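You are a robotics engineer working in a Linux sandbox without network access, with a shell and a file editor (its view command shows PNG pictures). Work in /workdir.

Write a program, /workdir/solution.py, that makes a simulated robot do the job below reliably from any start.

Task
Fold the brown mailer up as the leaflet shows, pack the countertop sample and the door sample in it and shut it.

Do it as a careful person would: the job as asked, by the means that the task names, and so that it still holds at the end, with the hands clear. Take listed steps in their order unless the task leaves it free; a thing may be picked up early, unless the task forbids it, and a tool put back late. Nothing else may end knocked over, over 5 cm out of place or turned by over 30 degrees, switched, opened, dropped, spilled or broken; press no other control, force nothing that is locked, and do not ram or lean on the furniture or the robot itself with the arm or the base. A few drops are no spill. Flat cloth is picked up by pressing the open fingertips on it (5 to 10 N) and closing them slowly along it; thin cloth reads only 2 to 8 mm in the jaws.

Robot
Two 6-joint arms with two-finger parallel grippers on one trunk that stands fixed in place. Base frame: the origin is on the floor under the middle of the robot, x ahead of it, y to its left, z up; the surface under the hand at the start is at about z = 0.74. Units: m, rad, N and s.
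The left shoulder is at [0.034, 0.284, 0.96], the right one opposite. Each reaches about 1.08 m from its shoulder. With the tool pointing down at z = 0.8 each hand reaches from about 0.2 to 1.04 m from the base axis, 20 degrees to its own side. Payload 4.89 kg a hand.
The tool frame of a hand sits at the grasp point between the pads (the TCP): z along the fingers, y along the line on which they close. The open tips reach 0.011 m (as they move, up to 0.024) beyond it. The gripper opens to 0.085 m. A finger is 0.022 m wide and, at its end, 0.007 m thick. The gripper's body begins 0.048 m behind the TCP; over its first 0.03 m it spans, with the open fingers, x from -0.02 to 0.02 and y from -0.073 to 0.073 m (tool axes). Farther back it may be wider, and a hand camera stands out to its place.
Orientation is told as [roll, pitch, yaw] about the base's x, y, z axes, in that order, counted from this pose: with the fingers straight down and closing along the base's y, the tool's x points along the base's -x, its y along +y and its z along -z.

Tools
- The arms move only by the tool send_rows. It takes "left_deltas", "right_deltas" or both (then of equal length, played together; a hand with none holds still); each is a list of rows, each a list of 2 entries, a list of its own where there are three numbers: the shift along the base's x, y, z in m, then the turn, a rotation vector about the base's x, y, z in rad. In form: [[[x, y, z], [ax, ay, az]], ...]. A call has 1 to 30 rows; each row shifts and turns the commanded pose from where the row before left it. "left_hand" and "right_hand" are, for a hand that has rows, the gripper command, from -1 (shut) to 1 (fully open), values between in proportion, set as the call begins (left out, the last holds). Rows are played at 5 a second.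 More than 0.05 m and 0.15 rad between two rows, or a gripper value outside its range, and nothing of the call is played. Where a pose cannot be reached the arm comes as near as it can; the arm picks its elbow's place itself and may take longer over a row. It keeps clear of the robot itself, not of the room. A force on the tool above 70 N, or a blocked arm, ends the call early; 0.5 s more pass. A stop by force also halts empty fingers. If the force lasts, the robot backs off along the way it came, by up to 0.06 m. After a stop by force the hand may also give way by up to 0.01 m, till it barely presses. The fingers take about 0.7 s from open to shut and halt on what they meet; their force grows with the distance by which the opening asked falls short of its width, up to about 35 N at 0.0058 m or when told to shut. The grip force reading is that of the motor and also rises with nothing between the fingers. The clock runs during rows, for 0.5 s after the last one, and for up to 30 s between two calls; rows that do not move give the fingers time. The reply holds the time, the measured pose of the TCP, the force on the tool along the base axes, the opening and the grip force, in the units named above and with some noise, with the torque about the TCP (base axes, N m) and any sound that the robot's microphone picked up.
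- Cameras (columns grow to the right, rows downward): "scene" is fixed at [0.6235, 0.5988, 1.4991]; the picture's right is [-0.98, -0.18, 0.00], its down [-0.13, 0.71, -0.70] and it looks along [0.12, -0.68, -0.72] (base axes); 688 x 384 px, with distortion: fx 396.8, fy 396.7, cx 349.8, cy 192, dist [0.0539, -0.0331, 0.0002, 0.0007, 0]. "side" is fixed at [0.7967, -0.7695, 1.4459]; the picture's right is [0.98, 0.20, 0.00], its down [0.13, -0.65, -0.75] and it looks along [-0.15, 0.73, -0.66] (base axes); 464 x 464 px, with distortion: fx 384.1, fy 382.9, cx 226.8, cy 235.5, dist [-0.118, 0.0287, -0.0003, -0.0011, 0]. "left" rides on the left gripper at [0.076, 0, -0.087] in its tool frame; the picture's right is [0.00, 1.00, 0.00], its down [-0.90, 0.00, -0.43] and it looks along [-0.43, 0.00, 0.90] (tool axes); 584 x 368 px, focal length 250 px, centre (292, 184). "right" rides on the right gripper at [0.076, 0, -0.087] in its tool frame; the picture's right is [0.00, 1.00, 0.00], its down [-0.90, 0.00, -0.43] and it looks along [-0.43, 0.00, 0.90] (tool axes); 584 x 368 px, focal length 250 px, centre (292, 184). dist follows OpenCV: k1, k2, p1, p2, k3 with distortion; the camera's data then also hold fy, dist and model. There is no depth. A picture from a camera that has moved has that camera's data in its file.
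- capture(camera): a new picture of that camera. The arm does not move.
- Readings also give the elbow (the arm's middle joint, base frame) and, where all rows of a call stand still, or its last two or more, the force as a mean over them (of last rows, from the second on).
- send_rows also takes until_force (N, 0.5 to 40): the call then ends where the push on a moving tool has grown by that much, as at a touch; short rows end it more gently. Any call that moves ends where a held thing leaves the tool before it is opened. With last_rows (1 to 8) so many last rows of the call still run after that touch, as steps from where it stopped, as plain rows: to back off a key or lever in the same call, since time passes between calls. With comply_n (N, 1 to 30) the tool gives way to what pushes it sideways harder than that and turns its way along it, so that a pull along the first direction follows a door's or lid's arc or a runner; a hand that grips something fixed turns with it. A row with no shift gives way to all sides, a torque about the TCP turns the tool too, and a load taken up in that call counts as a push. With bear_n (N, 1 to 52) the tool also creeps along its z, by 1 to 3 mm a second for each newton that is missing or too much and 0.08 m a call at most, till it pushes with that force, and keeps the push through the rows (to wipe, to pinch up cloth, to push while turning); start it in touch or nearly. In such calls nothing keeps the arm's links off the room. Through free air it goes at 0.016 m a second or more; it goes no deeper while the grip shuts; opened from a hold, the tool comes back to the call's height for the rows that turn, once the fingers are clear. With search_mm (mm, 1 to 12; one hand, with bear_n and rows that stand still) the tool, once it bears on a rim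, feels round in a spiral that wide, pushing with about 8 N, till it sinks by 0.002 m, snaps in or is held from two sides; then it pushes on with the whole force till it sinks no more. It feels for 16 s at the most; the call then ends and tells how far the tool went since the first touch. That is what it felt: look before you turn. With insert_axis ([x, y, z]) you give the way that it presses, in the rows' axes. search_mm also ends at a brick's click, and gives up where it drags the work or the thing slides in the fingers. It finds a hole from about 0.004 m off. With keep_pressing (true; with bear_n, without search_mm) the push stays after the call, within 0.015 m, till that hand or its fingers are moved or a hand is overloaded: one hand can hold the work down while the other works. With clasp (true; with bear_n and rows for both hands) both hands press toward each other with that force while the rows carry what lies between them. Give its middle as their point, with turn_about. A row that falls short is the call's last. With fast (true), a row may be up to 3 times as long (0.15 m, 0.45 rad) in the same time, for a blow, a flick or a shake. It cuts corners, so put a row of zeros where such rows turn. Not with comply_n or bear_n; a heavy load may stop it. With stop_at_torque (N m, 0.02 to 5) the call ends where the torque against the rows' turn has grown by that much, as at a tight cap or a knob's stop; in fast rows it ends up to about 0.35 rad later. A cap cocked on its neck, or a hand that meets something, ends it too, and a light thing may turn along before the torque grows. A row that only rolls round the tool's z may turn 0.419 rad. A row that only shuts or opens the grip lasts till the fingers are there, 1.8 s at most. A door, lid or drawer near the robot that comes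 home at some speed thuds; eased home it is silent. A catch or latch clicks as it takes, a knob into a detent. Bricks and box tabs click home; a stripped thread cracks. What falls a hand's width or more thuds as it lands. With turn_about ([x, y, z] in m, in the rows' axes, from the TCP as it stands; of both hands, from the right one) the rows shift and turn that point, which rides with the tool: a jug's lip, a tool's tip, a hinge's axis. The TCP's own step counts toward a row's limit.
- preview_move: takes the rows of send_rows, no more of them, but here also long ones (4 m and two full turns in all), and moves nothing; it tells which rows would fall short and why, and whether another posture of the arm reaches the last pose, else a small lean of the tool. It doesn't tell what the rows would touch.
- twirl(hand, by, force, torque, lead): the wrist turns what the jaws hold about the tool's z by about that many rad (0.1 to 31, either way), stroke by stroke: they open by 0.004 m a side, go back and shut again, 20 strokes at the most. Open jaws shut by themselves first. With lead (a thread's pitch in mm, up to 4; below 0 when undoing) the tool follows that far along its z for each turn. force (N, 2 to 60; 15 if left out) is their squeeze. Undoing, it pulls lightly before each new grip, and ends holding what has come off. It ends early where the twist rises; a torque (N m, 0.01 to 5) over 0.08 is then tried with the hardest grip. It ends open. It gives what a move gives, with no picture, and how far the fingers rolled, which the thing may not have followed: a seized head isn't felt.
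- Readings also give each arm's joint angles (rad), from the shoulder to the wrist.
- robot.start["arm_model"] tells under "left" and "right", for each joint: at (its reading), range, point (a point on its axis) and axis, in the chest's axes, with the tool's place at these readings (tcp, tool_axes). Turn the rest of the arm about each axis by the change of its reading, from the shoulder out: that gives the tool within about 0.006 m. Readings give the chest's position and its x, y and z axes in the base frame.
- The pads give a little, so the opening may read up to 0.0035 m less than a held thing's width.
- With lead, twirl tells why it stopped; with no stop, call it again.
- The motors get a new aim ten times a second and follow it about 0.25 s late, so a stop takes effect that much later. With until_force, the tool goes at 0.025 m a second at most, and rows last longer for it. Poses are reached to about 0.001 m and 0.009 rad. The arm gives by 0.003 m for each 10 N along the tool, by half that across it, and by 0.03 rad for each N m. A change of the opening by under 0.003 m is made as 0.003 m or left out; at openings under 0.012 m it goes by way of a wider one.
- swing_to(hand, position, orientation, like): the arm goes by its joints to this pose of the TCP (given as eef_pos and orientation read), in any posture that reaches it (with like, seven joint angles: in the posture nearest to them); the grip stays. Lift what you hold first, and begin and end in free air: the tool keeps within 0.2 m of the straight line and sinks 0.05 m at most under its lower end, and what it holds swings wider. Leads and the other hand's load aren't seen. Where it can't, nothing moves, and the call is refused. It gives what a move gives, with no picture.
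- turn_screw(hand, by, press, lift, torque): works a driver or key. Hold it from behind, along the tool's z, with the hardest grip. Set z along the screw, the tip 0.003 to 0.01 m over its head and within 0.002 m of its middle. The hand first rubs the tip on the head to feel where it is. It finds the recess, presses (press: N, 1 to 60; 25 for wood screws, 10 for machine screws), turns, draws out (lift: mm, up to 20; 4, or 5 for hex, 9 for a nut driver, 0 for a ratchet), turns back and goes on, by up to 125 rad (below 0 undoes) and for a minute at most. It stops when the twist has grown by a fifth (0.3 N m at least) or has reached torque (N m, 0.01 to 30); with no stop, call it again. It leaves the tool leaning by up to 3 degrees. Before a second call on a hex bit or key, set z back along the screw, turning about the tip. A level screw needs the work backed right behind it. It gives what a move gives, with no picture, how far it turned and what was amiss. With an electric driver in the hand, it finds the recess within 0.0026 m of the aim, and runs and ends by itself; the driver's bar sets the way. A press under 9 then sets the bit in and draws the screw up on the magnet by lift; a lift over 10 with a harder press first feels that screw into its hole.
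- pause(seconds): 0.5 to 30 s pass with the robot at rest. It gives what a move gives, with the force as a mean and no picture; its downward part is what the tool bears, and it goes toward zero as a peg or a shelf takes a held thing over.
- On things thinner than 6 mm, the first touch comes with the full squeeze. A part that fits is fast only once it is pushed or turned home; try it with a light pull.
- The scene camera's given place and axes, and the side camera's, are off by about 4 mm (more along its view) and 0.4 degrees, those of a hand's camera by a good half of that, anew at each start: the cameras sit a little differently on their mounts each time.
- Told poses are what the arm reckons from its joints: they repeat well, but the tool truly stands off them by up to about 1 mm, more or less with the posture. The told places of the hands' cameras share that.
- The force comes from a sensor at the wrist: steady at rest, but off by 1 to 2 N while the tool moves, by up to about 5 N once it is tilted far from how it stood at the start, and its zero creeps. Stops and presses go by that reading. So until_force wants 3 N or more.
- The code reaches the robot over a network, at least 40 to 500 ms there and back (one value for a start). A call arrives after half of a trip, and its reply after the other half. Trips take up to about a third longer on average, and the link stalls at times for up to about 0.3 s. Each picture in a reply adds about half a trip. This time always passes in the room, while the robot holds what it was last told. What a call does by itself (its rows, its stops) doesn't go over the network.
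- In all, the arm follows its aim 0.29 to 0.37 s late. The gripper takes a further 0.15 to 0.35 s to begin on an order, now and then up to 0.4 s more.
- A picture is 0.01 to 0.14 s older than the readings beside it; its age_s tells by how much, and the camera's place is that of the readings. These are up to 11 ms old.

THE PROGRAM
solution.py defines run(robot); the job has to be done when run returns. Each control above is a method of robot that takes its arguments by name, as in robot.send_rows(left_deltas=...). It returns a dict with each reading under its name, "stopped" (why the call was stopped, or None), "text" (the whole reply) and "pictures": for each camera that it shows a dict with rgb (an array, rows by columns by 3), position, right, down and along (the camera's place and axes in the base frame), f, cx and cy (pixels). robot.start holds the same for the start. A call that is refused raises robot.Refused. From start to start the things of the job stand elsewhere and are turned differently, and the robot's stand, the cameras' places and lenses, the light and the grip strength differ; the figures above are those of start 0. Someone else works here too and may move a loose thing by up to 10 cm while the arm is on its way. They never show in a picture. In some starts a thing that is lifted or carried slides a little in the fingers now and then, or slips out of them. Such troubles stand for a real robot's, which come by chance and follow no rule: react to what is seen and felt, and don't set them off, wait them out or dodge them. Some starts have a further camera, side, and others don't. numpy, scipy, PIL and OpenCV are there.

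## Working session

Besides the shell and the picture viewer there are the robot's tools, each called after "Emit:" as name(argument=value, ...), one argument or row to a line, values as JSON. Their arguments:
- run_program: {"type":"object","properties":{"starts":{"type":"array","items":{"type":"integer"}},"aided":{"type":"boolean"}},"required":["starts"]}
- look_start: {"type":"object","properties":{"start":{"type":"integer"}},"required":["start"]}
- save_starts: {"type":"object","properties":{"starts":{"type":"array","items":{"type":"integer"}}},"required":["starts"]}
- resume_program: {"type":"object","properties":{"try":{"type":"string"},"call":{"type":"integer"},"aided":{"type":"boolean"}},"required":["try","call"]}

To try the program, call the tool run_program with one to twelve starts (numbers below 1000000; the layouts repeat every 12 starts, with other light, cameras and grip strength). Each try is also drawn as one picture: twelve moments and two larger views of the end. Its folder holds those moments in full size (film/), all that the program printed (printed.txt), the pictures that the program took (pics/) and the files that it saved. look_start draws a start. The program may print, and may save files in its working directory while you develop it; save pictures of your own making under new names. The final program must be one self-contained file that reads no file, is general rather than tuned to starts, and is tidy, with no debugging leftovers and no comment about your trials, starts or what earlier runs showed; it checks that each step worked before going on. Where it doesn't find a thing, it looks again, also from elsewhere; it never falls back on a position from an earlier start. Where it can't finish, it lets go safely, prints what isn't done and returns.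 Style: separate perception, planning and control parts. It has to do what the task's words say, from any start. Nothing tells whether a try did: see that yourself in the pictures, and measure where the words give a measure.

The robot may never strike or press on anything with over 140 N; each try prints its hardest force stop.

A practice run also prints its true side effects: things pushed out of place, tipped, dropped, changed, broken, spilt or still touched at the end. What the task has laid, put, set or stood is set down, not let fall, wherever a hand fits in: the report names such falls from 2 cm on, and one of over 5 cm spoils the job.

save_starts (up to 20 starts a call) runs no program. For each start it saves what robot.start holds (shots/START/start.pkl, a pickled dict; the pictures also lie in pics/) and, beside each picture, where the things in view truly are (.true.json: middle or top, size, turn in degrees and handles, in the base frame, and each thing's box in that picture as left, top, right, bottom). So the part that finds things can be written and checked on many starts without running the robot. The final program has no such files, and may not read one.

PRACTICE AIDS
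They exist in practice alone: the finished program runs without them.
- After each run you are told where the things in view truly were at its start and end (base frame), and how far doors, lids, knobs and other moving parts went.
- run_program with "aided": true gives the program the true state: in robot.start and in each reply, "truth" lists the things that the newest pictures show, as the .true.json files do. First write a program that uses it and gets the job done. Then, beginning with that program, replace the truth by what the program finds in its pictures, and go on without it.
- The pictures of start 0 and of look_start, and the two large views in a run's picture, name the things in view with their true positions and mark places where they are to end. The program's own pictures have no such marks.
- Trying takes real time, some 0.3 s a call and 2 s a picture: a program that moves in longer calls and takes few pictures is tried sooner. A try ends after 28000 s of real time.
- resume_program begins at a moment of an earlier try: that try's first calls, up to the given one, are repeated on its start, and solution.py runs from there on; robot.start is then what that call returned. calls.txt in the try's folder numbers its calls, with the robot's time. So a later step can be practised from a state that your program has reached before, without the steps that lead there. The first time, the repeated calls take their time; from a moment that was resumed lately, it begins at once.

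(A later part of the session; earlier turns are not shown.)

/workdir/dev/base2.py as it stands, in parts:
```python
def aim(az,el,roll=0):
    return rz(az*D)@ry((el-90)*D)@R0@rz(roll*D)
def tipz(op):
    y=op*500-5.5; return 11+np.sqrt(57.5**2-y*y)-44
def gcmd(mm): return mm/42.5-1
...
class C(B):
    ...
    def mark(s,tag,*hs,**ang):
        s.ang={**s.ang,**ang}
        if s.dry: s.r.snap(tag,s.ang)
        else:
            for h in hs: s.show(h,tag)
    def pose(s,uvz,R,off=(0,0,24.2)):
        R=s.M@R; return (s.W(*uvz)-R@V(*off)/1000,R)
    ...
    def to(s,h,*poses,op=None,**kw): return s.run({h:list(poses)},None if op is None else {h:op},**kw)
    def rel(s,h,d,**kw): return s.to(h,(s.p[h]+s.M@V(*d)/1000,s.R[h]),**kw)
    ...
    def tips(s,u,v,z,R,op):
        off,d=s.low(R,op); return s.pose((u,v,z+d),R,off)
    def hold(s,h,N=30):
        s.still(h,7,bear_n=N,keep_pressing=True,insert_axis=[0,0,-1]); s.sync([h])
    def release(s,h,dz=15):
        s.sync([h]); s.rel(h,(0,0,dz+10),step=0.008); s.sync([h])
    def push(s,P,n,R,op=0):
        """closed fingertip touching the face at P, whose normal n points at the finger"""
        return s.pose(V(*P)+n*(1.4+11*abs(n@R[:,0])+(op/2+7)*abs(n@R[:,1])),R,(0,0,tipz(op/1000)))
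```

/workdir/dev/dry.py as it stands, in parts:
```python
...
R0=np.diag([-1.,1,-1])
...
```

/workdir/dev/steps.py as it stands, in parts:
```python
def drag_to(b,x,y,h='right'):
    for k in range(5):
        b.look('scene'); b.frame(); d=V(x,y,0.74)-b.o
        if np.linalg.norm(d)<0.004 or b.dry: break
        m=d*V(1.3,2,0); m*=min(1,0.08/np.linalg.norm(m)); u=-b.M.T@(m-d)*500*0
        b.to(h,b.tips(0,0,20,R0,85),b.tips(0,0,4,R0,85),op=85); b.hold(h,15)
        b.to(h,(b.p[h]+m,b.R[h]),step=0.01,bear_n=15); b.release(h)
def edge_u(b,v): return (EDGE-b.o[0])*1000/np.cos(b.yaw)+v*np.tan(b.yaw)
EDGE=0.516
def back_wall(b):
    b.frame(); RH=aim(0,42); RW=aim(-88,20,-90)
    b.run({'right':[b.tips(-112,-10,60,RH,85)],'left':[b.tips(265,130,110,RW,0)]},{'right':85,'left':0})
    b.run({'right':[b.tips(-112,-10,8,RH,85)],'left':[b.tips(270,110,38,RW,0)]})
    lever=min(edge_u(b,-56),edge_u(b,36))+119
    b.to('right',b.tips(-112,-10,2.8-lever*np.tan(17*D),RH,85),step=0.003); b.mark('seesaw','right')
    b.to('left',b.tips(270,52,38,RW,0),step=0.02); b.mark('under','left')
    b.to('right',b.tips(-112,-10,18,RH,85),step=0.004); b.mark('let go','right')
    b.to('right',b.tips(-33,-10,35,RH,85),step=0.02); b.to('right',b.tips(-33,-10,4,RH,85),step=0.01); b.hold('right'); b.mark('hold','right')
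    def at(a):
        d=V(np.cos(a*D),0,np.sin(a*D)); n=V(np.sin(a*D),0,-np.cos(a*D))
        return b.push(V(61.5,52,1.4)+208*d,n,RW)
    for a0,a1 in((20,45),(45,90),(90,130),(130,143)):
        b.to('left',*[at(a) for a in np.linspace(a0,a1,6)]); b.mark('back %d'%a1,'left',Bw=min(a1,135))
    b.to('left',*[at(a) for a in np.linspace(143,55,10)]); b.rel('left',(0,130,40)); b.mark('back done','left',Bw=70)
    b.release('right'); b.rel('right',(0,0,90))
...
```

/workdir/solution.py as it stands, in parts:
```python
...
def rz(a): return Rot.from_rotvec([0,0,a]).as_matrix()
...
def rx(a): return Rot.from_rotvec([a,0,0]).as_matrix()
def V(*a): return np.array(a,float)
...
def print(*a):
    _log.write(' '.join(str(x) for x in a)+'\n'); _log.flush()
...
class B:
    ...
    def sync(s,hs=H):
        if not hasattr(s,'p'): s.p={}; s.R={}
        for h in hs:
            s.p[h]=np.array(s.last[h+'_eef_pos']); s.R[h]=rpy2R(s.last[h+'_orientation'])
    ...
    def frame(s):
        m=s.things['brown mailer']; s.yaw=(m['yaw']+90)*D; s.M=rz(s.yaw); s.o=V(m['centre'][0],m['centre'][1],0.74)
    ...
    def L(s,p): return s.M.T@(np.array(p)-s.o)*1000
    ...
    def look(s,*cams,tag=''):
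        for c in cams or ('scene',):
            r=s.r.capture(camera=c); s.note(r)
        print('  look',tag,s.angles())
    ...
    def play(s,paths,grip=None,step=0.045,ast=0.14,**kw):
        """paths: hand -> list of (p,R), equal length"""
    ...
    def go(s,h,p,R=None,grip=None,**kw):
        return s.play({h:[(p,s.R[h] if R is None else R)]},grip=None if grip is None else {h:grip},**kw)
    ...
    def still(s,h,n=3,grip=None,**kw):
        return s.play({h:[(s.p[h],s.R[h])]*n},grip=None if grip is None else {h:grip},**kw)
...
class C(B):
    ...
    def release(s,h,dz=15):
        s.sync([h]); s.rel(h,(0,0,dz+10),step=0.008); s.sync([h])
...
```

```bash
cd /workdir && python3 - <<'EOF'
s=open('dev/base2.py').read()
s=s.replace("""        s.still(h,7,bear_n=N,keep_pressing=True,insert_axis=[0,0,-1]); s.sync([h])
""","""        F0=V(*s.last[h+'_wrist_force']); kw=dict(bear_n=N,keep_pressing=True,insert_axis=[0,0,-1])
        s.still(h,6,**kw); s.sync([h])
        for k in range(3):
            F=(V(*s.last[h+'_wrist_force'])-F0)*[1,1,0]
            if not s.dry: print('   lateral',F.round(1),s.last[h+'_wrist_force'][2])
            if np.linalg.norm(F)<2: break
            s.play({h:[(s.p[h]+F*0.0003,s.R[h])]*3},**kw); s.sync([h])
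""")
open('dev/base2.py','w').write(s)
s=open('dev/steps.py').read()
s=s.replace("(130,143)","(130,140)").replace("np.linspace(143,55,10)","np.linspace(140,55,10)").replace("np.tan(17*D)","np.tan(21*D)")
s+='''
def hands(sg): return ('left','right') if sg>0 else ('right','left')
def inside_hold(b,sg):
    """holder stands on the base, away from side sg, its knuckles stopping both walls"""
    w,h=hands(sg); b.frame(); RH=aim(sg*90,75,0)
    RH=rx(sg*15*D)@rz(sg*90*D)@R0
    b.to(h,b.tips(-12,-sg*70,130,RH,50),op=50); b.to(h,b.tips(-1,-sg*55,60,RH,50),b.tips(-1,-sg*40,4,RH,50),step=0.02); b.hold(h); b.mark('inside',h)
def ear(b,sg,fb,top=157,al=83):
    """fb=+1 back, -1 front"""
    w,h=hands(sg); nm='%s%se'%('L' if sg>0 else 'R','B' if fb>0 else 'F')
    up=V(fb*np.cos(al*D),0,np.sin(al*D)); m=V(-fb*np.sin(al*D),0,np.cos(al*D)); o=V(0,sg,0)
    def at(a,s=40,hh=24):
        d=np.cos(a*D)*o+np.sin(a*D)*m; n=np.sin(a*D)*o-np.cos(a*D)*m
        az=-sg*(90+fb*np.interp(a,[0,60,130],[15,0,-15]))
        return b.push(V(fb*61.5,sg*94,1.4)+hh*up+s*d,n,aim(az,45,-sg*90))
    p,R=at(-25,42)
    b.to(w,(p+b.M@V(0,sg*0.05,0.03),R),(p,R),op=0); b.mark(nm+' start',w)
    for a0,a1 in((-25,45),(45,100),(100,top)):
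        b.to(w,*[at(a) for a in np.linspace(a0,a1,7)]); b.mark(nm+' %d'%a1,w,**{nm:a1,'Bw' if fb>0 else 'Fw':al})
    b.to(w,*[at(a) for a in np.linspace(top,65,6)]); b.rel(w,(0,sg*45,25)); b.mark(nm+' done',w,**{nm:85})
def lift_side(b,sg):
    w,h=hands(sg); S='L' if sg>0 else 'R'; R=rz(-sg*90*D)@R0; o=V(0,sg,0)
    b.to(w,b.pose((0,sg*252,40),R),b.pose((0,sg*252,5),R))
    b.to(w,b.pose((0,sg*252,-6),R),step=0.003,until_force=4); b.sync([w]); z0=b.L(b.p[w])[2]-24.2 if not b.dry else 0; b.mark('table',w)
    def at(a,r,dz=0): return b.pose((0,sg*(98+r*np.cos(a*D)+11+1.4*np.sin(a*D)),z0+dz+r*np.sin(a*D)),R)
    b.to(w,at(0,143,0.3)); b.to(w,at(0,132.5,0.3),step=0.003); b.mark('edge',w)
    for a0,a1 in((0,10),(10,25),(25,45),(45,85)):
        b.to(w,*[at(a,np.interp(a,[25,60],[132.5,118]),0.3) for a in np.linspace(a0,a1,6)]); b.mark('side %d'%a1,w,**{S+'ow':a1})
    b.to(w,*[at(a,118) for a in np.linspace(85,50,4)]); b.to(w,b.pose((0,sg*250,100),R)); b.mark('side up',w,**{S+'ow':40})
def roll_side(b,sg):
    w,h=hands(sg); S='L' if sg>0 else 'R'; op=46
    def Rw(el): return aim(-sg*90,el,-sg*90)
    def upper(P,el,op=op,th=3.5):
        """the upper finger's tip at P"""
        R=Rw(el); y=R[:,1]*(1 if R[1,1]*sg<0 else -1)
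        return b.pose(V(*P)-y*(op/2+th),R,(0,0,tipz(op/1000)))
    def lift(a): return upper((0,sg*(98+112*np.cos(a*D)+4*np.sin(a*D)),1.4+112*np.sin(a*D)-4*np.cos(a*D)),np.interp(a,[30,90],[30,15]))
    p,R=lift(30)
    b.to(w,(p+b.M@V(0,sg*0.045,0.03),R),op=op); b.to(w,(p,R)); b.mark('roll start',w)
    b.to(w,*[lift(a) for a in np.linspace(30,90,7)]); b.mark('roll 0',w,**{S+'ow':90})
    def fold(g):
        r=46; c=np.interp(g,[0,90],[98,93]); P=V(0,sg*(c-r*np.sin(g*D)+4*np.cos(g*D)),66+r*np.cos(g*D)+4*np.sin(g*D))
        return upper(P,np.interp(g,[0,45,90,130],[15,35,68,82]))
    for g0,g1 in((0,45),(45,90),(90,130)):
        b.to(w,*[fold(g) for g in np.linspace(g0,g1,6)]); b.mark('roll %d'%g1,w,**{S+'wt':g1/2,S+'iw':g1/2})
    b.to(w,b.pose((0,sg*79,26),Rw(90),(0,0,22)),step=0.01); b.mark('down',w,**{S+'wt':72,S+'iw':72})
    b.to(w,b.pose((0,sg*87,22),Rw(90),(0,0,22)),op=26,step=0.004); b.mark('half',w)
    b.to(w,b.pose((0,sg*94,20),Rw(90),(0,0,24)),op=0,step=0.002); b.still(w,3); b.mark('squeeze',w,**{S+'wt':90,S+'iw':90})
    if not b.dry: print(b.last['text'])
    b.still(w,4,grip=gcmd(35)); b.rel(w,(0,0,90)); b.mark('rolled',w)
'''
open('dev/steps.py','w').write(s)
EOF
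cat > dev/e7.py <<'EOF'
def run(robot):
    b=C(robot); b.look('scene'); b.frame(); b.ang=dict(Bw=68,Fw=70)
    b.run({'left':[b.tips(0,230,150,aim(-90,60,-90),0)],'right':[b.tips(-100,-120,150,R0,50)]})
    inside_hold(b,1); b.look('scene'); b.frame()
    ear(b,1,1); ear(b,1,-1); lift_side(b,1); roll_side(b,1); b.look('scene','side')
EOF
./mk e7; python3 dev/dry.py solution.py 0.595 0.067 -6 0.516 "LBe start" "LBe 157" "roll 0" "roll 90"
```

```text
inside                 arms  218 grip-grip      own  103 body  160 table   38 ikerr 0.000 dq 0.14 q5 1.08 1.34 q6 -0.40 -1.03
LBe start              arms  163 grip-grip      own  119 body  201 table   34 ikerr 0.000 dq 0.13 q5 0.89 1.34 q6 -0.62 -1.03
LBe 45                 arms  158 grip-grip      own  119 body  201 table   34 ikerr 0.000 dq 0.08 q5 0.83 1.34 q6 -0.44 -1.03
LBe 100                arms  120 grip-grip      own  119 body  201 table   38 ikerr 0.000 dq 0.07 q5 0.79 1.34 q6 -0.09 -1.03
LBe 157                arms   87 grip-grip      own  119 body  201 table   38 ikerr 0.000 dq 0.07 q5 0.79 1.34 q6 0.16 -1.03
LBe done               arms   87 grip-grip      own  119 body  201 table   38 ikerr 0.000 dq 0.14 q5 0.83 1.34 q6 -0.42 -1.03
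LFe start              arms  164 grip-grip      own  119 body  201 table   34 ikerr 0.000 dq 0.18 q5 0.79 1.34 q6 -0.13 -1.03
LFe 45                 arms  159 grip-grip      own  119 body  201 table   34 ikerr 0.000 dq 0.09 q5 0.82 1.34 q6 -0.34 -1.03
LFe 100                arms  120 grip-grip      own  119 body  201 table   38 ikerr 0.000 dq 0.05 q5 0.85 1.34 q6 -0.49 -1.03
LFe 157                arms   87 grip-grip      own  119 body  201 table   38 ikerr 0.000 dq 0.03 q5 0.86 1.34 q6 -0.55 -1.03
LFe done               arms   87 grip-grip      own  119 body  201 table   38 ikerr 0.000 dq 0.08 q5 0.85 1.34 q6 -0.51 -1.03
table                  arms  191 grip-grip      own  104 body  201 table   34 ikerr 0.000 dq 0.11 q5 1.57 1.34 q6 -1.73 -1.03
edge                   arms  201 grip-grip      own  104 body  201 table   38 ikerr 0.000 dq 0.01 q5 1.57 1.34 q6 -1.71 -1.03
side 10                arms  199 grip-grip      own  104 body  201 table   38 ikerr 0.000 dq 0.01 q5 1.57 1.34 q6 -1.71 -1.03
side 25                arms  194 grip-grip      own  104 body  201 table   38 ikerr 0.000 dq 0.02 q5 1.57 1.34 q6 -1.69 -1.03
side 45                arms  171 grip-grip      own  104 body  201 table   38 ikerr 0.000 dq 0.02 q5 1.57 1.34 q6 -1.64 -1.03
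side 85                arms  112 grip-grip      own  103 body  201 table   38 ikerr 0.000 dq 0.03 q5 1.57 1.34 q6 -1.50 -1.03
side up                arms  112 grip-grip      own  103 body  201 table   38 ikerr 0.000 dq 0.06 q5 1.57 1.34 q6 -1.73 -1.03
roll start             arms  220 grip-grip      own  108 body  201 table    9 ikerr 0.000 dq 0.08 q5 0.69 1.34 q6 -0.80 -1.03
roll 0                 arms  115 grip-grip      own  119 body  201 table    9 ikerr 0.000 dq 0.06 q5 0.44 1.34 q6 -0.96 -1.03
roll 45                arms   80 grip-grip      own  119 body  201 table   38 ikerr 0.000 dq 0.15 q5 0.65 1.34 q6 -0.41 -1.03
roll 90                arms   55 grip-grip      own  119 body  201 table   38 ikerr 0.000 dq 0.11 q5 1.19 1.34 q6 -0.02 -1.03
roll 130               arms   46 grip-grip      own  113 body  201 table   38 ikerr 0.000 dq 0.05 q5 1.43 1.34 q6 0.08 -1.03
down                   arms   27 grip-grip      own  103 body  201 table   38 ikerr 0.000 dq 0.07 q5 1.57 1.34 q6 0.14 -1.03
half                   arms   31 grip-grip      own  103 body  201 table   38 ikerr 0.000 dq 0.00 q5 1.57 1.34 q6 0.13 -1.03
squeeze                arms   42 grip-grip      own  103 body  201 table   38 ikerr 0.000 dq 0.00 q5 1.57 1.34 q6 0.12 -1.03
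rolled                 arms   42 grip-grip      own  103 body  201 table   38 ikerr 0.000 dq 0.11 q5 1.57 1.34 q6 0.12 -1.03
```

View /workdir/v/dry.png

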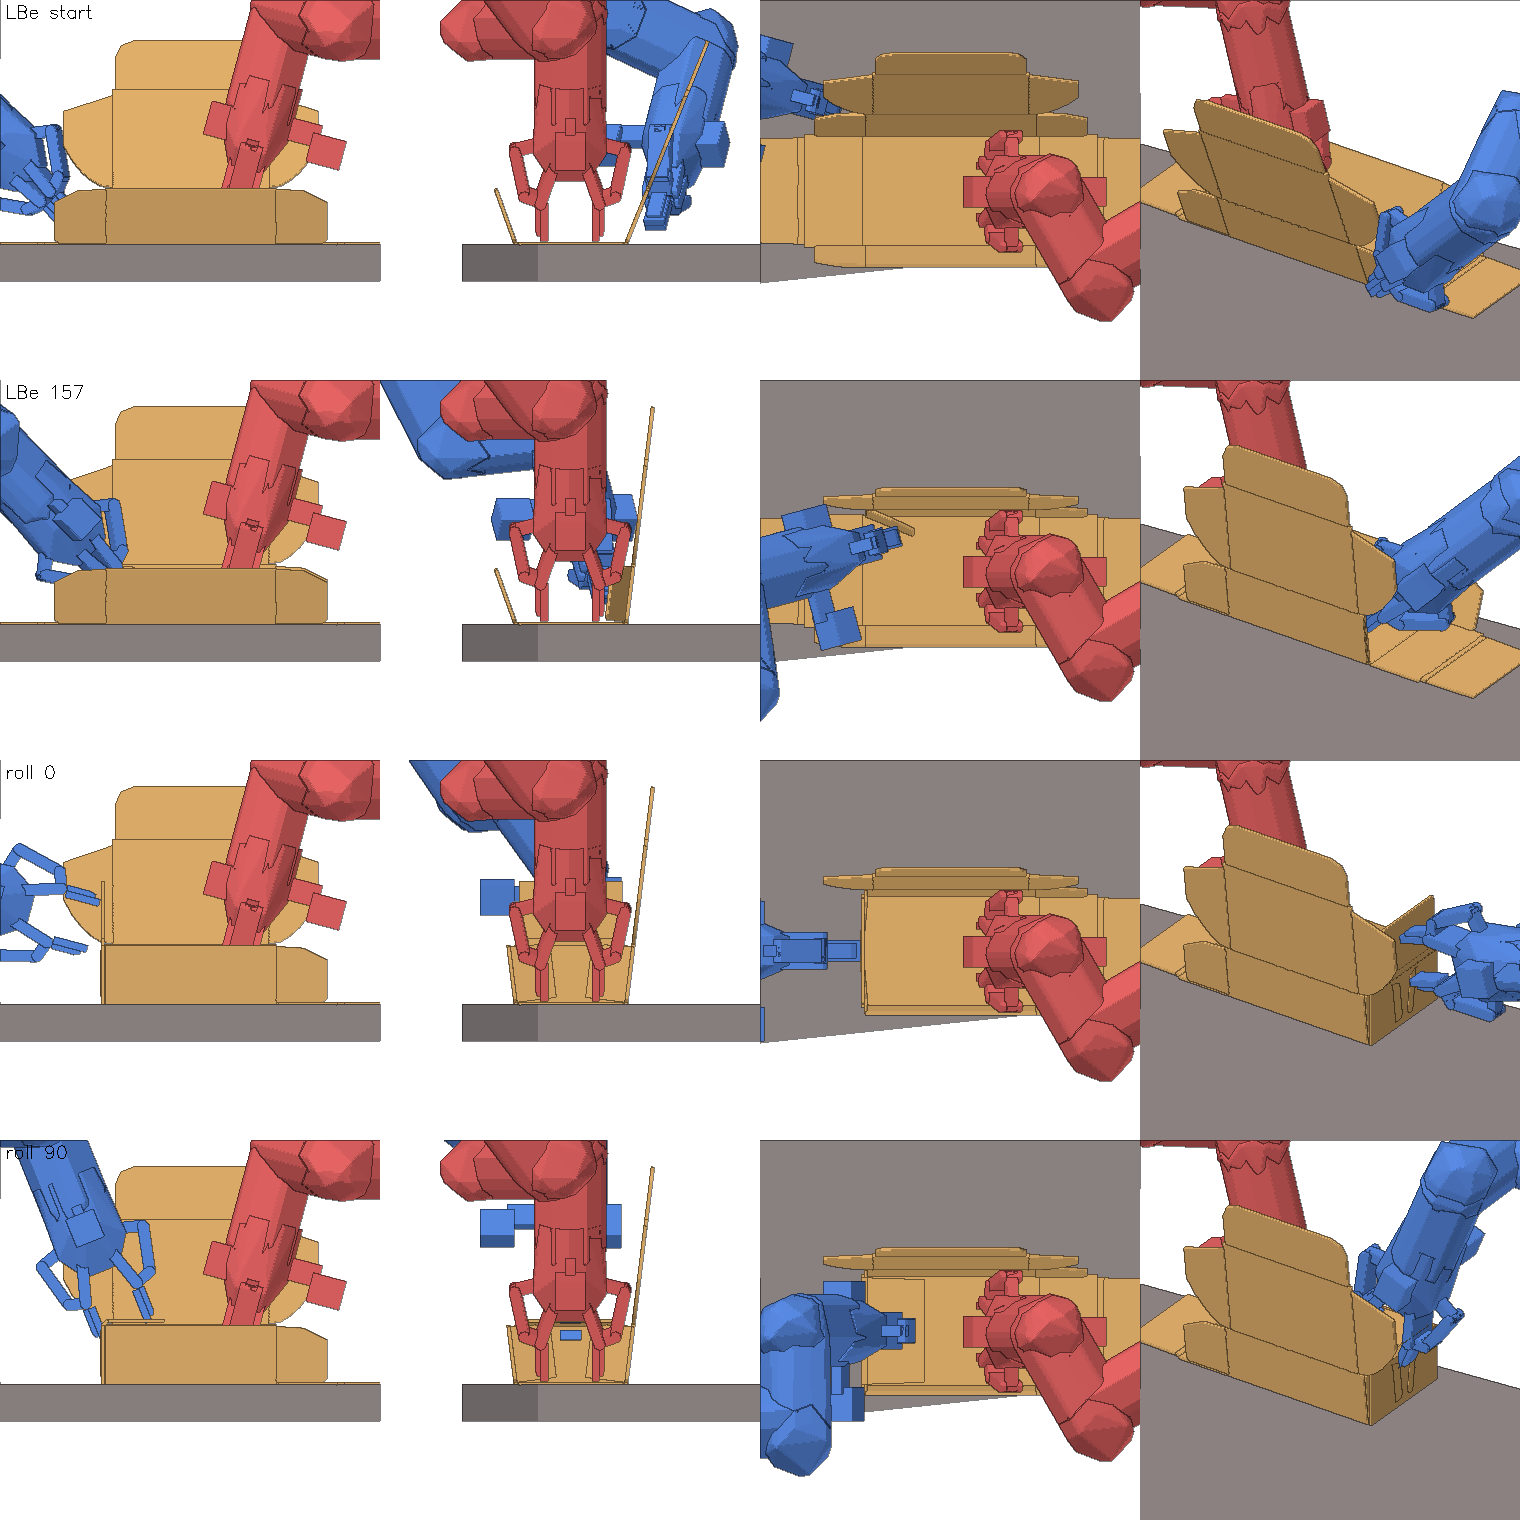

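```bash
cd /workdir && python3 - <<'EOF'
s=open('dev/steps.py').read()
i=s.index("    def fold(g):"); j=s.index("    b.to(w,b.pose((0,sg*79,26)")
s=s[:i]+'''    def fold(v,z): return upper((0,sg*v,z),max(15,np.arcsin(min(1,(101.5-v)/49.5))/D))
    for g,pts in((45,[(93,111),(85,108),(77,102),(70,96)]),(90,[(63,88),(58,80),(55,68)]),(130,[(54,58),(53,48),(53,36)])):
        b.to(w,*[fold(*p) for p in pts],ast=0.09); b.mark('roll %d'%g,w,**{S+'wt':min(g,90),S+'iw':max(g-90,0)})
'''+s[j:]
open('dev/steps.py','w').write(s)
EOF
./mk e7; python3 dev/dry.py solution.py 0.595 0.067 -6 0.516 | tail -8; tail -3 runs/015_start8/calls.txt
```

```text
roll 0                 arms  115 grip-grip      own  119 body  201 table    9 ikerr 0.000 dq 0.06 q5 0.44 1.34 q6 -0.96 -1.03
roll 45                arms   86 grip-grip      own  119 body  201 table   38 ikerr 0.000 dq 0.18 q5 0.72 1.34 q6 -0.35 -1.03
roll 90                arms   61 grip-grip      own  119 body  201 table   38 ikerr 0.000 dq 0.07 q5 1.22 1.34 q6 -0.02 -1.03
roll 130               arms   49 grip-grip      own  117 body  201 table   38 ikerr 0.000 dq 0.08 q5 1.37 1.34 q6 0.05 -1.03
down                   arms   27 grip-grip      own  103 body  201 table   38 ikerr 0.000 dq 0.10 q5 1.57 1.34 q6 0.14 -1.03
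half                   arms   31 grip-grip      own  103 body  201 table   38 ikerr 0.000 dq 0.00 q5 1.57 1.34 q6 0.13 -1.03
squeeze                arms   42 grip-grip      own  103 body  201 table   38 ikerr 0.000 dq 0.00 q5 1.57 1.34 q6 0.12 -1.03
rolled                 arms   42 grip-grip      own  103 body  201 table   38 ikerr 0.000 dq 0.11 q5 1.57 1.34 q6 0.12 -1.03
42 72.5 s send_rows
43 72.6 s capture
44 72.8 s capture
```

Emit:
resume_program(
  try="015_start8",
  call=42,
  aided=true,
)

```text
start 8: the program ran to its end; ended at 150 s after 45 calls; force stops 0; side effects: insert cup1 tipped; insert cup1 was pushed out of place; sample box is still touched; picture: runs/016_start8/film.png
truly, at the start (base frame, m): brown mailer middle [0.672, 0.061, 0.741], turned -96.0 degrees; countertop sample middle [0.816, -0.162, 0.749], turned 26.0 degrees; brown mailer inside top [0.676, 0.06, 0.743], turned -96.0 degrees; door sample middle [0.698, -0.276, 0.749], turned -50.0 degrees; filter bowl middle [0.69, -0.6, 0.846], turned -90.0 degrees; brown mailer left front ear middle [0.593, 0.192, 0.741], turned to -0.0 degrees (shut 90.0, open 0.0); brown mailer front wall middle [0.579, 0.071, 0.741], turned to 0.0 degrees (shut 90.0, open 0.0); brown mailer left outer wall middle [0.686, 0.191, 0.741], turned to 0.0 degrees (shut 90.0, open 0.0); brown mailer left wall top middle [0.689, 0.227, 0.741], turned to 0.0 degrees (shut 90.0, open 0.0); brown mailer left inner wall middle [0.693, 0.262, 0.741], turned to 0.0 degrees (shut 90.0, open 0.0); brown mailer right front ear middle [0.567, -0.051, 0.741], turned to -0.0 degrees (shut 90.0, open 0.0); brown mailer right inner wall middle [0.651, -0.14, 0.741], turned to 0.0 degrees (shut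 90.0, open 0.0); white insert cup middle [0.595, 0.41, 0.773], turned -92.0 degrees; brown mailer left back ear middle [0.777, 0.173, 0.741], turned to 0.0 degrees (shut 90.0, open 0.0); brown mailer back wall middle [0.766, 0.051, 0.741], turned to -0.0 degrees (shut 90.0, open 0.0); brown mailer right outer wall middle [0.658, -0.07, 0.741], turned to 0.0 degrees (shut 90.0, open 0.0)
truly, at the end (base frame, m): brown mailer middle [0.596, 0.066, 0.741], turned -96.0 degrees; countertop sample middle [0.816, -0.162, 0.749], turned 26.0 degrees; brown mailer inside top [0.6, 0.066, 0.743], turned -96.0 degrees; door sample middle [0.698, -0.276, 0.749], turned -50.0 degrees; brown mailer front wall middle [0.518, 0.074, 0.769], turned to 58.6 degrees (shut 90.0, open 0.0); brown mailer right outer wall middle [0.582, -0.064, 0.742], turned to 0.2 degrees (shut 90.0, open 0.0); brown mailer back wall middle [0.672, 0.058, 0.771], turned to 62.7 degrees (shut 90.0, open 0.0); brown mailer left back ear middle [0.659, 0.163, 0.781], turned to 72.9 degrees (shut 90.0, open 0.0); brown mailer left front ear middle [0.552, 0.175, 0.782], turned to 72.5 degrees (shut 90.0, open 0.0); brown mailer right front ear middle [0.506, -0.047, 0.768], turned to 0.3 degrees (shut 90.0, open 0.0); brown mailer right back ear middle [0.659, -0.064, 0.769], turned to -1.2 degrees (shut 90.0, open 0.0); brown mailer left lid wing middle [0.725, 0.164, 0.854], turned to 0.9 degrees (shut 90.0, open 0.0); brown mailer right wall top middle [0.579, -0.1, 0.742], turned to -0.0 degrees (shut 90.0, open 0.0); brown mailer left outer wall middle [0.61, 0.196, 0.741], turned to 0.0 degrees (shut 90.0, open 0.0); brown mailer left wall top middle [0.614, 0.232, 0.742], turned to -0.1 degrees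 (shut 90.0, open 0.0); brown mailer lid middle [0.714, 0.054, 0.853], turned to 0.5 degrees (shut 90.0, open 0.0)
truly, parts that move: brown mailer left front ear turns from 90 (shut) to 0 (open) degrees: -0 at the start, -0 to 141.6 on the way, 72.5 at the end; brown mailer front wall turns from 90 (shut) to 0 (open) degrees: 0 at the start, -4 to 124.5 on the way, 58.6 at the end; brown mailer left outer wall turns from 90 (shut) to 0 (open) degrees: 0 at the start, 0 to 4.7 on the way, 0 at the end; brown mailer left wall top turns from 90 (shut) to 0 (open) degrees: 0 at the start, -0.1 to 4.9 on the way, -0.1 at the end; brown mailer left inner wall turns from 90 (shut) to 0 (open) degrees: 0 at the start, -0.1 to 4.5 on the way, 0.1 at the end; brown mailer right front ear turns from 90 (shut) to 0 (open) degrees: -0 at the start, -0 to 0.4 on the way, 0.3 at the end; brown mailer right inner wall turns from 90 (shut) to 0 (open) degrees: 0 at the start, 0 to 0 on the way, -0 at the end; brown mailer left back ear turns from 90 (shut) to 0 (open) degrees: 0 at the start, -1.5 to 141.8 on the way, 72.9 at the end
```

```bash
cd /workdir && ./lg
```

```text
/workdir/runs/016_start8
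  look  Bw=65 Fw=63 LBe=-1 lid=1 tuckflap=1 | [0.595, 0.067, 0.741] -96.0 t0
   lateral [-3.9 -1.6  0. ] 30.4
   lateral [-2.8 -0.2  0. ] 30.1
   lateral [-2.2  0.   0. ] 29.6
inside t=86.5 r tcp=[ -1.7 -45.5  24.5] F=[-2.8 -0.8 29.9] T=[-0.08  0.13 -0.11] op=0.0532 Bw=65 Fw=63 RBe=-1 lid=1 | [0.595, 0.067, 0.741] -96.0 t0
  look  Bw=65 Fw=63 RBe=-1 lid=1 | [0.595, 0.067, 0.741] -96.0 t0
LBe start t=89.6 l tcp=[ 98.  143.9  38.7] F=[-1.2  1.1  1. ] T=[-0.05 -0.11  0.2 ] op=0.0000 Bw=64 Fw=63 LBe=-0 Llidwg=1 RBe=-1 lid=1 | [0.596, 0.066, 0.741] -96.0 t0
LBe 45 t=91.7 l tcp=[ 47.1 149.   44.5] F=[0.4 2.2 1.5] T=[-0.04 -0.06  0.14] op=0.0000 Bw=75 Fw=63 LBe=46 Llidwg=1 RBe=-1 | [0.596, 0.066, 0.741] -96.0 t0
LBe 100 t=93.8 l tcp=[ 21.8 111.6  47.7] F=[-0.4  2.7  2.1] T=[-0.03  0.02  0.05] op=0.0000 Bw=74 Fw=63 LBe=96 Llidwg=1 RBe=-1 | [0.596, 0.066, 0.741] -96.0 t0
LBe 157 t=95.9 l tcp=[33.6 79.5 46.1] F=[-0.8  2.3  2.7] T=[0.04 0.05 0.08] op=0.0000 Bw=63 Fw=63 LBe=142 Llidwg=1 RBe=-1 | [0.596, 0.066, 0.741] -96.0 t0
LBe done t=99.0 l tcp=[ 32.8 183.4  71.3] F=[-0.7  1.1  1.6] T=[ 0.01 -0.03  0.12] op=0.0000 Bw=63 Fw=63 LBe=73 Llidwg=1 RBe=-1 | [0.596, 0.066, 0.741] -96.0 t0
LFe start t=100.8 l tcp=[-97.7 143.9  38.6] F=[-0.8  1.5  2.4] T=[0.05 0.05 0.08] op=0.0000 Bw=63 Fw=63 LBe=73 LFe=1 RBe=-1 lid=1 | [0.596, 0.066, 0.741] -96.0 t0
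LFe 45 t=103.1 l tcp=[-45.9 148.8  45. ] F=[-1.8  2.1  0.8] T=[-0.07  0.    0.09] op=0.0000 Bw=63 Fw=70 LBe=73 LFe=47 RBe=-1 lid=1 | [0.596, 0.066, 0.741] -96.0 t0
LFe 100 t=105.2 l tcp=[-21.1 110.7  47.9] F=[-1.7  2.5  1.2] T=[-0.09 -0.09  0.19] op=0.0000 Bw=63 Fw=68 LBe=73 LFe=96 Llidwg=1 RBe=-1 | [0.596, 0.066, 0.741] -96.0 t0
LFe 157 t=107.3 l tcp=[-32.6  79.2  46.1] F=[-0.3  2.4  1. ] T=[-0.1  -0.05  0.13] op=0.0000 Bw=63 Fw=59 LBe=73 LFe=142 RBe=-1 lid=1 | [0.596, 0.066, 0.741] -96.0 t0
LFe done t=110.4 l tcp=[-32.3 183.3  71.3] F=[-1.2  1.1  1.7] T=[ 0.06 -0.09  0.15] op=0.0000 Bw=63 Fw=59 LBe=73 LFe=72 RBe=-1 lid=1 | [0.596, 0.066, 0.741] -96.0 t0
STOP stopped in row 4 (left hand): the force on the tool changed by as much
table t=115.5 l tcp=[  0.6 252.7  24.1] F=[-0.   0.4  0.6] T=[-0.04 -0.01  0.01] op=0.0000 Bw=63 Fw=59 RBe=-1 lid=1 | [0.596, 0.066, 0.741] -96.0 t0
edge t=117.9 l tcp=[  0.9 243.1  24.2] F=[0.1 5.5 1.2] T=[ 0.01  0.01 -0.03] op=0.0000 Bw=63 Fw=59 LBe=73 RBe=-1 | [0.596, 0.066, 0.741] -96.0 t0
side 10 t=119.8 l tcp=[  0.  240.8  46.3] F=[ 0.9  4.7 -0.1] T=[ 0.01  0.08 -0.02] op=0.0000 Bw=63 Fw=59 LFe=72 Liw=4 Low=5 Lwt=5 RBe=-1 | [0.596, 0.066, 0.741] -96.0 t0
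side 25 t=121.8 l tcp=[  0.3 229.2  80.1] F=[ 0.4  0.4 -0.2] T=[-0.05  0.04 -0.01] op=0.0000 Bw=63 Fw=59 LBe=73 RBe=-1 | [0.596, 0.066, 0.741] -96.0 t0
side 45 t=123.8 l tcp=[  0.2 197.3 112. ] F=[ 0.   0.9 -0.2] T=[-0.12  0.01 -0.01] op=0.0000 Bw=63 Fw=59 LBe=73 LFe=72 Llidwg=1 RBe=-1 | [0.596, 0.066, 0.741] -96.0 t0
side 85 t=125.7 l tcp=[  0.  120.3 142. ] F=[-0.   1.   0.5] T=[-0.14 -0.   -0.01] op=0.0000 Bw=63 Fw=59 LBe=73 LFe=72 Llidwg=1 RBe=-1 lid=1 | [0.596, 0.066, 0.741] -96.0 t0
side up t=128.4 l tcp=[  0.  249.5 124.2] F=[-0.1  0.5  0.2] T=[-0.05 -0.04  0.  ] op=0.0000 Bw=63 Fw=59 LFe=72 RBe=-1 lid=1 | [0.596, 0.066, 0.741] -96.0 t0
roll start t=133.1 l tcp=[  0.6 227.8  41.4] F=[-1.2  2.2  1.9] T=[ 0.05 -0.02  0.2 ] op=0.0456 Bw=63 Fw=59 LBe=73 LFe=72 RBe=-1 | [0.596, 0.066, 0.741] -96.0 t0
roll 0 t=135.3 l tcp=[  0.7 129.   93.9] F=[-1.5  2.2  2.4] T=[0.21 0.02 0.24] op=0.0456 Bw=63 Fw=59 LBe=73 LFe=72 Llidwg=1 RBe=-1 | [0.596, 0.066, 0.741] -96.0 t0
roll 45 t=137.2 l tcp=[  0.6 103.2  89.6] F=[-0.6  2.   1.7] T=[-0.02 -0.01  0.1 ] op=0.0456 Bw=63 Fw=59 LBe=73 LFe=72 Llidwg=1 RBe=-1 | [0.596, 0.066, 0.741] -96.0 t0
roll 90 t=139.5 l tcp=[ 0.6 87.2 79.8] F=[-0.3  1.1  1.6] T=[-0.1  -0.04  0.03] op=0.0456 Bw=63 Fw=59 LBe=73 LFe=72 Llidwg=1 RBe=-1 | [0.596, 0.066, 0.741] -96.0 t0
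roll 130 t=140.8 l tcp=[ 0.1 82.6 51.7] F=[0.1 1.2 0.8] T=[-0.13  0.01  0.02] op=0.0456 Bw=63 Fw=59 LBe=73 LFe=72 Llidwg=1 RBe=-1 | [0.596, 0.066, 0.741] -96.0 t0
down t=141.9 l tcp=[ 0.8 78.4 48.3] F=[-0.2  0.7  0.5] T=[-0.07 -0.03 -0.02] op=0.0456 Bw=63 Fw=59 LBe=73 LFe=72 Llidwg=1 RBe=-1 | [0.596, 0.066, 0.741] -96.0 t0
half t=143.2 l tcp=[-0.1 86.8 44.4] F=[0.6 0.4 0.5] T=[-0.03  0.05 -0.01] op=0.0255 Bw=63 Fw=59 LBe=73 LFe=72 Llidwg=1 RBe=-1 | [0.596, 0.066, 0.741] -96.0 t0
squeeze t=146.1 l tcp=[ 0.8 93.1 44.4] F=[0.  0.  0.2] T=[ 0.02 -0.03 -0.01] op=0.0000 Bw=63 Fw=59 LBe=73 LFe=72 Llidwg=1 RBe=-1 | [0.596, 0.066, 0.741] -96.0 t0
time: 146.1
left_eef_pos: [0.6055, 0.1595, 0.7844]
left_orientation: [-0.002, 0.0, -0.105]
left_wrist_force: [0.0, 0.0, 0.2]
left_mean force: [0.11, 0.05, 0.38]
left_ft_torque: [0.02, -0.03, -0.01]
left_opening: 0.0
left_finger_force: 25.8
left_joint angles: [0.222, 0.567, 0.0, 1.845, 2.412, 1.569, 0.115]
left_elbow: [0.2812, 0.363, 1.3181]
right_eef_pos: [0.5888, 0.0218, 0.7642]
right_orientation: [-0.012, -0.26, 1.466]
right_wrist_force: [-2.3, -2.9, 28.8]
right_mean force: [-2.3, -2.81, 28.74]
right_still pressing with: 30
right_ft_torque: [-0.06, 0.01, 0.0]
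right_opening: 0.0535
right_finger_force: 9.6
right_joint angles: [0.422, 0.71, 0.0, 1.728, 2.581, 1.353, -1.028]
right_elbow: [0.31, -0.3, 1.282]
left joints allow a turn about the tool's z of: [3.142, -2.793]
chest position: [-0.0005, -0.0001, 0.9599]
chest axes: [[1.0, 0.0, 0.0006], [0.0, 1.0, 0.0001], [-0.0006, -0.0001, 1.0]]
rolled t=149.3 l tcp=[  0.3  93.5 133.9] F=[ 0.6  0.6 -0.3] T=[-0.09  0.08 -0.02] op=0.0347 Bw=63 Fw=59 LBe=73 LFe=72 Llidwg=1 RBe=-1 lid=0 | [0.596, 0.066, 0.741] -96.0 t0
  look  Bw=63 Fw=59 LBe=73 LFe=72 Llidwg=1 RBe=-1 lid=0 | [0.596, 0.066, 0.741] -96.0 t0
```

```bash
cd /workdir
python3 - <<'EOF'
s=open('dev/steps.py').read()
i=s.index('def back_wall'); j=s.index('def hands')
s=s[:i]+'''def wall_at(b,fb,a,r,v,R):
    d=V(fb*np.cos(a*D),0,np.sin(a*D)); n=V(fb*np.sin(a*D),0,-np.cos(a*D))
    return b.push(V(fb*61.5,v,1.4)+r*d,n,R)
def back1(b):
    b.frame(); RH=aim(0,55); RW=aim(-88,20,-90)
    b.run({'right':[b.tips(-108,-10,60,RH,85)],'left':[b.tips(265,130,110,RW,0)]},{'right':85,'left':0})
    b.run({'right':[b.tips(-108,-10,8,RH,85)],'left':[b.tips(270,110,36,RW,0)]})
    lever=edge_u(b,-10)+117
    b.to('right',b.tips(-108,-10,2.8-lever*np.tan(19*D),RH,85),step=0.004); b.mark('seesaw','right')
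    b.to('left',b.tips(265,52,36,RW,0),step=0.02); b.mark('under','left')
    b.to('right',b.tips(-108,-10,15,RH,85),step=0.005); b.mark('let go','right')
    b.to('right',b.tips(-5,-10,30,RH,85),step=0.03); b.to('right',b.tips(-5,-10,4,RH,85),step=0.008); b.hold('right'); b.mark('hold','right')
    b.to('left',*[wall_at(b,1,a,208,52,RW) for a in np.linspace(20,125,18)]); b.mark('back1','left',Bw=120)
    b.to('left',*[wall_at(b,1,a,208,52,RW) for a in np.linspace(125,45,10)]); b.rel('left',(0,130,40)); b.mark('back done','left',Bw=56)
    b.release('right'); b.rel('right',(0,0,30))
def front1(b):
    b.frame(); RW=aim(-25,55)
    b.run({'left':[b.tips(100,260,220,aim(-90,60,-90),0),b.tips(-100,160,160,aim(-25,70),0),b.tips(-160,70,40,RW,0)],'right':[b.tips(15,-35,30,R0,85)]*3})
    b.to('right',b.tips(15,-35,4,R0,85),step=0.01); b.hold('right'); b.mark('hold2','right')
    b.to('left',b.tips(-150,55,-28,RW,0),b.tips(-128,50,-28,RW,0),step=0.02); b.mark('below','left')
    b.to('left',*[wall_at(b,-1,a,48,50,RW) for a in np.linspace(0,105,14)]); b.mark('front1','left',Fw=105)
    b.to('left',*[wall_at(b,-1,a,48,50,RW) for a in np.linspace(105,40,6)]); b.rel('left',(-20,10,50)); b.mark('front done','left',Fw=50)
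    b.release('right'); b.rel('right',(0,0,70))
def crease(b,fb,Rf,a0,v,N=33):
    nm='Bw' if fb>0 else 'Fw'
    b.to('left',*[wall_at(b,fb,a,50,v,Rf(a)) for a in np.linspace(a0,130,11)]); b.mark(nm+' 130','left',**{nm:130})
    p,R=wall_at(b,fb,130,54,v,Rf(130))
    b.to('left',(p,R),(p+b.M@V(-fb*0.012,0,-0.045),R),step=0.003,until_force=N); b.sync(['left']); b.mark(nm+' creased','left',**{nm:155})
    b.to('left',(p,R),step=0.01); b.sync(['left'])
    b.to('left',*[wall_at(b,fb,a,50,v,Rf(a)) for a in np.linspace(130,70,7)]); b.mark(nm+' back','left',**{nm:88})
def walls2(b):
    b.frame(); RH=rz(90*D)@R0
    b.to('right',b.tips(10,-195,90,RH,70),op=70); b.to('right',b.tips(10,-195,4,RH,70),step=0.025); b.hold('right'); b.mark('hold3','right')
    Rb=lambda a:aim(-135,np.interp(a,[70,130],[22,65]),-90)
    p,R=wall_at(b,1,45,50,55,Rb(45))
    b.to('left',b.tips(-60,220,130,aim(-70,60,-70),0),b.tips(100,215,90,aim(-110,45,-90),0),(p+b.M@V(0.02,0.12,0.015),R),(p,R)); b.mark('behind','left')
    crease(b,1,Rb,45,55)
    b.rel('left',(15,130,20))
    Rf=lambda a:aim(-25,np.interp(a,[60,130],[45,60]))
    p,R=wall_at(b,-1,35,54,30,Rf(35))
    b.to('left',b.tips(100,215,110,aim(-110,55,-90),0),b.tips(-80,200,120,aim(-50,60,-40),0),(p+b.M@V(-0.03,0.02,0.04),R),(p+b.M@V(-0.015,0,0),R),(p,R)); b.mark('before','left')
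    crease(b,-1,Rf,35,30)
    b.rel('left',(-20,20,60)); b.release('right'); b.rel('right',(0,0,110))
'''+s[j:]
i=s.index('def lift_side'); j=s.index('def roll_side')
s=s[:i]+'''def lift_side(b,sg):
    w,h=hands(sg); S='L' if sg>0 else 'R'; R=aim(-sg*40,35,-sg*90)
    def at(a,r=50): return b.push(V(-52,sg*(98+r*np.cos(a*D)),1.4+r*np.sin(a*D)),V(0,sg*np.sin(a*D),-np.cos(a*D)),R)
    p,_=at(-25,55)
    b.to(w,(p+b.M@V(-0.045,sg*0.02,0.09),R),(p+b.M@V(-0.045,sg*0.02,0),R)); b.to(w,(p,R),step=0.02); b.mark('under side',w)
    for a0,a1 in((-25,30),(30,60),(60,90)):
        b.to(w,*[at(a) for a in np.linspace(a0,a1,6)]); b.mark('side %d'%a1,w,**{S+'ow':a1})
    b.to(w,*[at(a) for a in np.linspace(90,25,6)]); b.rel(w,(-35,sg*15,0)); b.mark('side up',w,**{S+'ow':44})
'''+s[j:]
s=s.replace("""    p,R=lift(30)
    b.to(w,(p+b.M@V(0,sg*0.045,0.03),R),op=op); b.to(w,(p,R)); b.mark('roll start',w)
    b.to(w,*[lift(a) for a in np.linspace(30,90,7)])""","""    p,R=lift(36)
    b.to(w,(p+b.M@V(-0.095,0,0.01),R),op=op); b.to(w,(p,R)); b.mark('roll start',w)
    b.to(w,*[lift(a) for a in np.linspace(36,90,7)])""").replace("np.interp(a,[30,90],[30,15])","np.interp(a,[36,90],[35,15])")
s=s.replace("def ear(b,sg,fb,top=157,al=83)","def ear(b,sg,fb,top=160,al=83)")
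open('dev/steps.py','w').write(s)
EOF
cat > dev/e8.py <<'EOF'
def run(robot):
    b=C(robot); b.look('scene'); b.frame()
    b.go('left',b.p['left']+V(0,0.15,0.05))
    drag_to(b,0.551,0.06); b.mark('placed')
    back1(b); front1(b); walls2(b); b.look('scene','side')
    if b.dry:
        inside_hold(b,1); ear(b,1,1); ear(b,1,-1); lift_side(b,1); roll_side(b,1)
EOF
./mk e8; python3 dev/dry.py solution.py 0.551 0.06 -5 0.516 back1 behind "Bw creased" "under side" "roll start"
```

```text
placed                 arms  409 grip-grip      own  103 body  210 table  275 ikerr 0.000 dq 0.08 q5 1.57 1.57 q6 -0.13 -0.08
seesaw                 arms  145 upper-w3       own   70 body   69 table   16 ikerr 0.000 dq 0.15 q5 0.40 2.06 q6 -0.52 0.86
under                  arms  150 upper-w3       own   70 body   69 table   16 ikerr 0.000 dq 0.07 q5 0.37 2.06 q6 -0.34 0.86
let go                 arms  136 upper-w3       own   70 body   69 table   16 ikerr 0.000 dq 0.01 q5 0.37 2.06 q6 -0.34 0.86
hold                   arms  142 upper-w3       own   71 body   92 table   16 ikerr 0.000 dq 0.04 q5 0.37 2.00 q6 -0.34 0.72
back1                  arms   42 lgrip-w3       own   73 body  132 table   29 ikerr 0.000 dq 0.07 q5 0.41 2.00 q6 -0.59 0.72
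back done              arms   42 lgrip-w3       own   73 body  132 table   29 ikerr 0.000 dq 0.14 q5 0.46 2.00 q6 -0.74 0.72
hold2                  arms  118 grip-grip      own   73 body   70 table   34 ikerr 0.000 dq 0.36 q5 1.44 1.57 q6 -0.20 0.61
below                  arms   90 grip-grip      own  103 body   67 table   34 ikerr 0.000 dq 0.10 q5 1.46 1.57 q6 -0.16 0.61
front1                 arms   45 grip-grip      own  103 body   87 table   34 ikerr 0.000 dq 0.11 q5 1.43 1.57 q6 -0.20 0.61
front done             arms   45 grip-grip      own  103 body   81 table   34 ikerr 0.000 dq 0.12 q5 1.44 1.57 q6 -0.19 0.61
hold3                  arms   85 grip-grip      own   94 body   81 table   40 ikerr 0.000 dq 0.15 q5 1.44 1.57 q6 -0.19 -1.19
behind                 arms  218 grip-grip      own   95 body  117 table    5 ikerr 0.000 dq 0.27 q5 0.91 1.57 q6 -1.25 -1.19
Bw 130                 arms  175 grip-grip      own   95 body  208 table    5 ikerr 0.000 dq 0.16 q5 1.25 1.57 q6 -0.76 -1.19
Bw creased             arms  175 grip-grip      own   95 body  208 table   33 ikerr 0.000 dq 0.01 q5 1.24 1.57 q6 -0.76 -1.19
Bw back                arms  175 grip-grip      own   95 body  208 table   21 ikerr 0.000 dq 0.19 q5 0.91 1.57 q6 -1.25 -1.19
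before                 arms  208 grip-grip      own   95 body   63 table   28 ikerr 0.000 dq 0.32 q5 1.46 1.57 q6 -0.11 -1.19
Fw 130                 arms  155 grip-grip      own   95 body   71 table   41 ikerr 0.000 dq 0.12 q5 1.48 1.57 q6 -0.17 -1.19
Fw creased             arms  150 grip-grip      own   95 body  154 table   34 ikerr 0.000 dq 0.01 q5 1.47 1.57 q6 -0.17 -1.19
Fw back                arms  150 grip-grip      own   95 body   85 table   41 ikerr 0.000 dq 0.12 q5 1.45 1.57 q6 -0.13 -1.19
inside                 arms  103 grip-grip      own   95 body   81 table   38 ikerr 0.000 dq 0.15 q5 1.42 1.34 q6 -0.17 -1.03
LBe start              arms  100 grip-grip      own  119 body  122 table   34 ikerr 0.000 dq 0.24 q5 0.88 1.34 q6 -0.60 -1.03
LBe 45                 arms  158 grip-grip      own  119 body  188 table   34 ikerr 0.000 dq 0.08 q5 0.83 1.34 q6 -0.42 -1.03
LBe 100                arms  120 grip-grip      own  119 body  188 table   38 ikerr 0.000 dq 0.07 q5 0.79 1.34 q6 -0.06 -1.03
LBe 160                arms   86 grip-grip      own  119 body  188 table   38 ikerr 0.000 dq 0.07 q5 0.80 1.34 q6 0.20 -1.03
LBe done               arms   86 grip-grip      own  119 body  188 table   38 ikerr 0.000 dq 0.14 q5 0.83 1.34 q6 -0.41 -1.03
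LFe start              arms  164 grip-grip      own  119 body  188 table   38 ikerr 0.000 dq 0.17 q5 0.79 1.34 q6 -0.11 -1.03
LFe 45                 arms  159 grip-grip      own  119 body  188 table   38 ikerr 0.000 dq 0.09 q5 0.81 1.34 q6 -0.33 -1.03
LFe 100                arms  120 grip-grip      own  119 body  188 table   38 ikerr 0.000 dq 0.05 q5 0.84 1.34 q6 -0.46 -1.03
LFe 160                arms   86 grip-grip      own  119 body  188 table   38 ikerr 0.000 dq 0.03 q5 0.85 1.34 q6 -0.51 -1.03
LFe done               arms   86 grip-grip      own  119 body  188 table   38 ikerr 0.000 dq 0.09 q5 0.85 1.34 q6 -0.50 -1.03
under side             arms  172 grip-grip      own  119 body  167 table   38 ikerr 0.000 dq 0.34 q5 0.86 1.34 q6 0.92 -1.03
side 30                arms  166 grip-grip      own  119 body  188 table   38 ikerr 0.000 dq 0.12 q5 0.77 1.34 q6 0.77 -1.03
side 60                arms  156 grip-grip      own  119 body  188 table   38 ikerr 0.000 dq 0.02 q5 0.80 1.34 q6 0.82 -1.03
side 90                arms  132 grip-grip      own  119 body  180 table   38 ikerr 0.000 dq 0.02 q5 0.85 1.34 q6 0.91 -1.03
side up                arms  132 grip-grip      own  119 body  180 table   38 ikerr 0.000 dq 0.14 q5 0.71 1.34 q6 0.63 -1.03
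roll start             arms  187 grip-grip      own  119 body  188 table   26 ikerr 0.000 dq 0.42 q5 0.74 1.34 q6 -0.71 -1.03
roll 0                 arms  115 grip-grip      own  119 body  188 table   26 ikerr 0.000 dq 0.07 q5 0.43 1.34 q6 -0.96 -1.03
roll 45                arms   86 grip-grip      own  119 body  188 table   38 ikerr 0.000 dq 0.18 q5 0.72 1.34 q6 -0.33 -1.03
roll 90                arms   61 grip-grip      own  119 body  188 table   38 ikerr 0.000 dq 0.07 q5 1.22 1.34 q6 0.02 -1.03
roll 130               arms   49 grip-grip      own  117 body  188 table   38 ikerr 0.000 dq 0.08 q5 1.37 1.34 q6 0.10 -1.03
down                   arms   27 grip-grip      own  103 body  188 table   38 ikerr 0.000 dq 0.10 q5 1.57 1.34 q6 0.19 -1.03
half                   arms   31 grip-grip      own  103 body  188 table   38 ikerr 0.000 dq 0.00 q5 1.57 1.34 q6 0.18 -1.03
squeeze                arms   42 grip-grip      own  103 body  188 table   38 ikerr 0.000 dq 0.00 q5 1.57 1.34 q6 0.16 -1.03
rolled                 arms   42 grip-grip      own  103 body  188 table   38 ikerr 0.000 dq 0.11 q5 1.57 1.34 q6 0.16 -1.03
```

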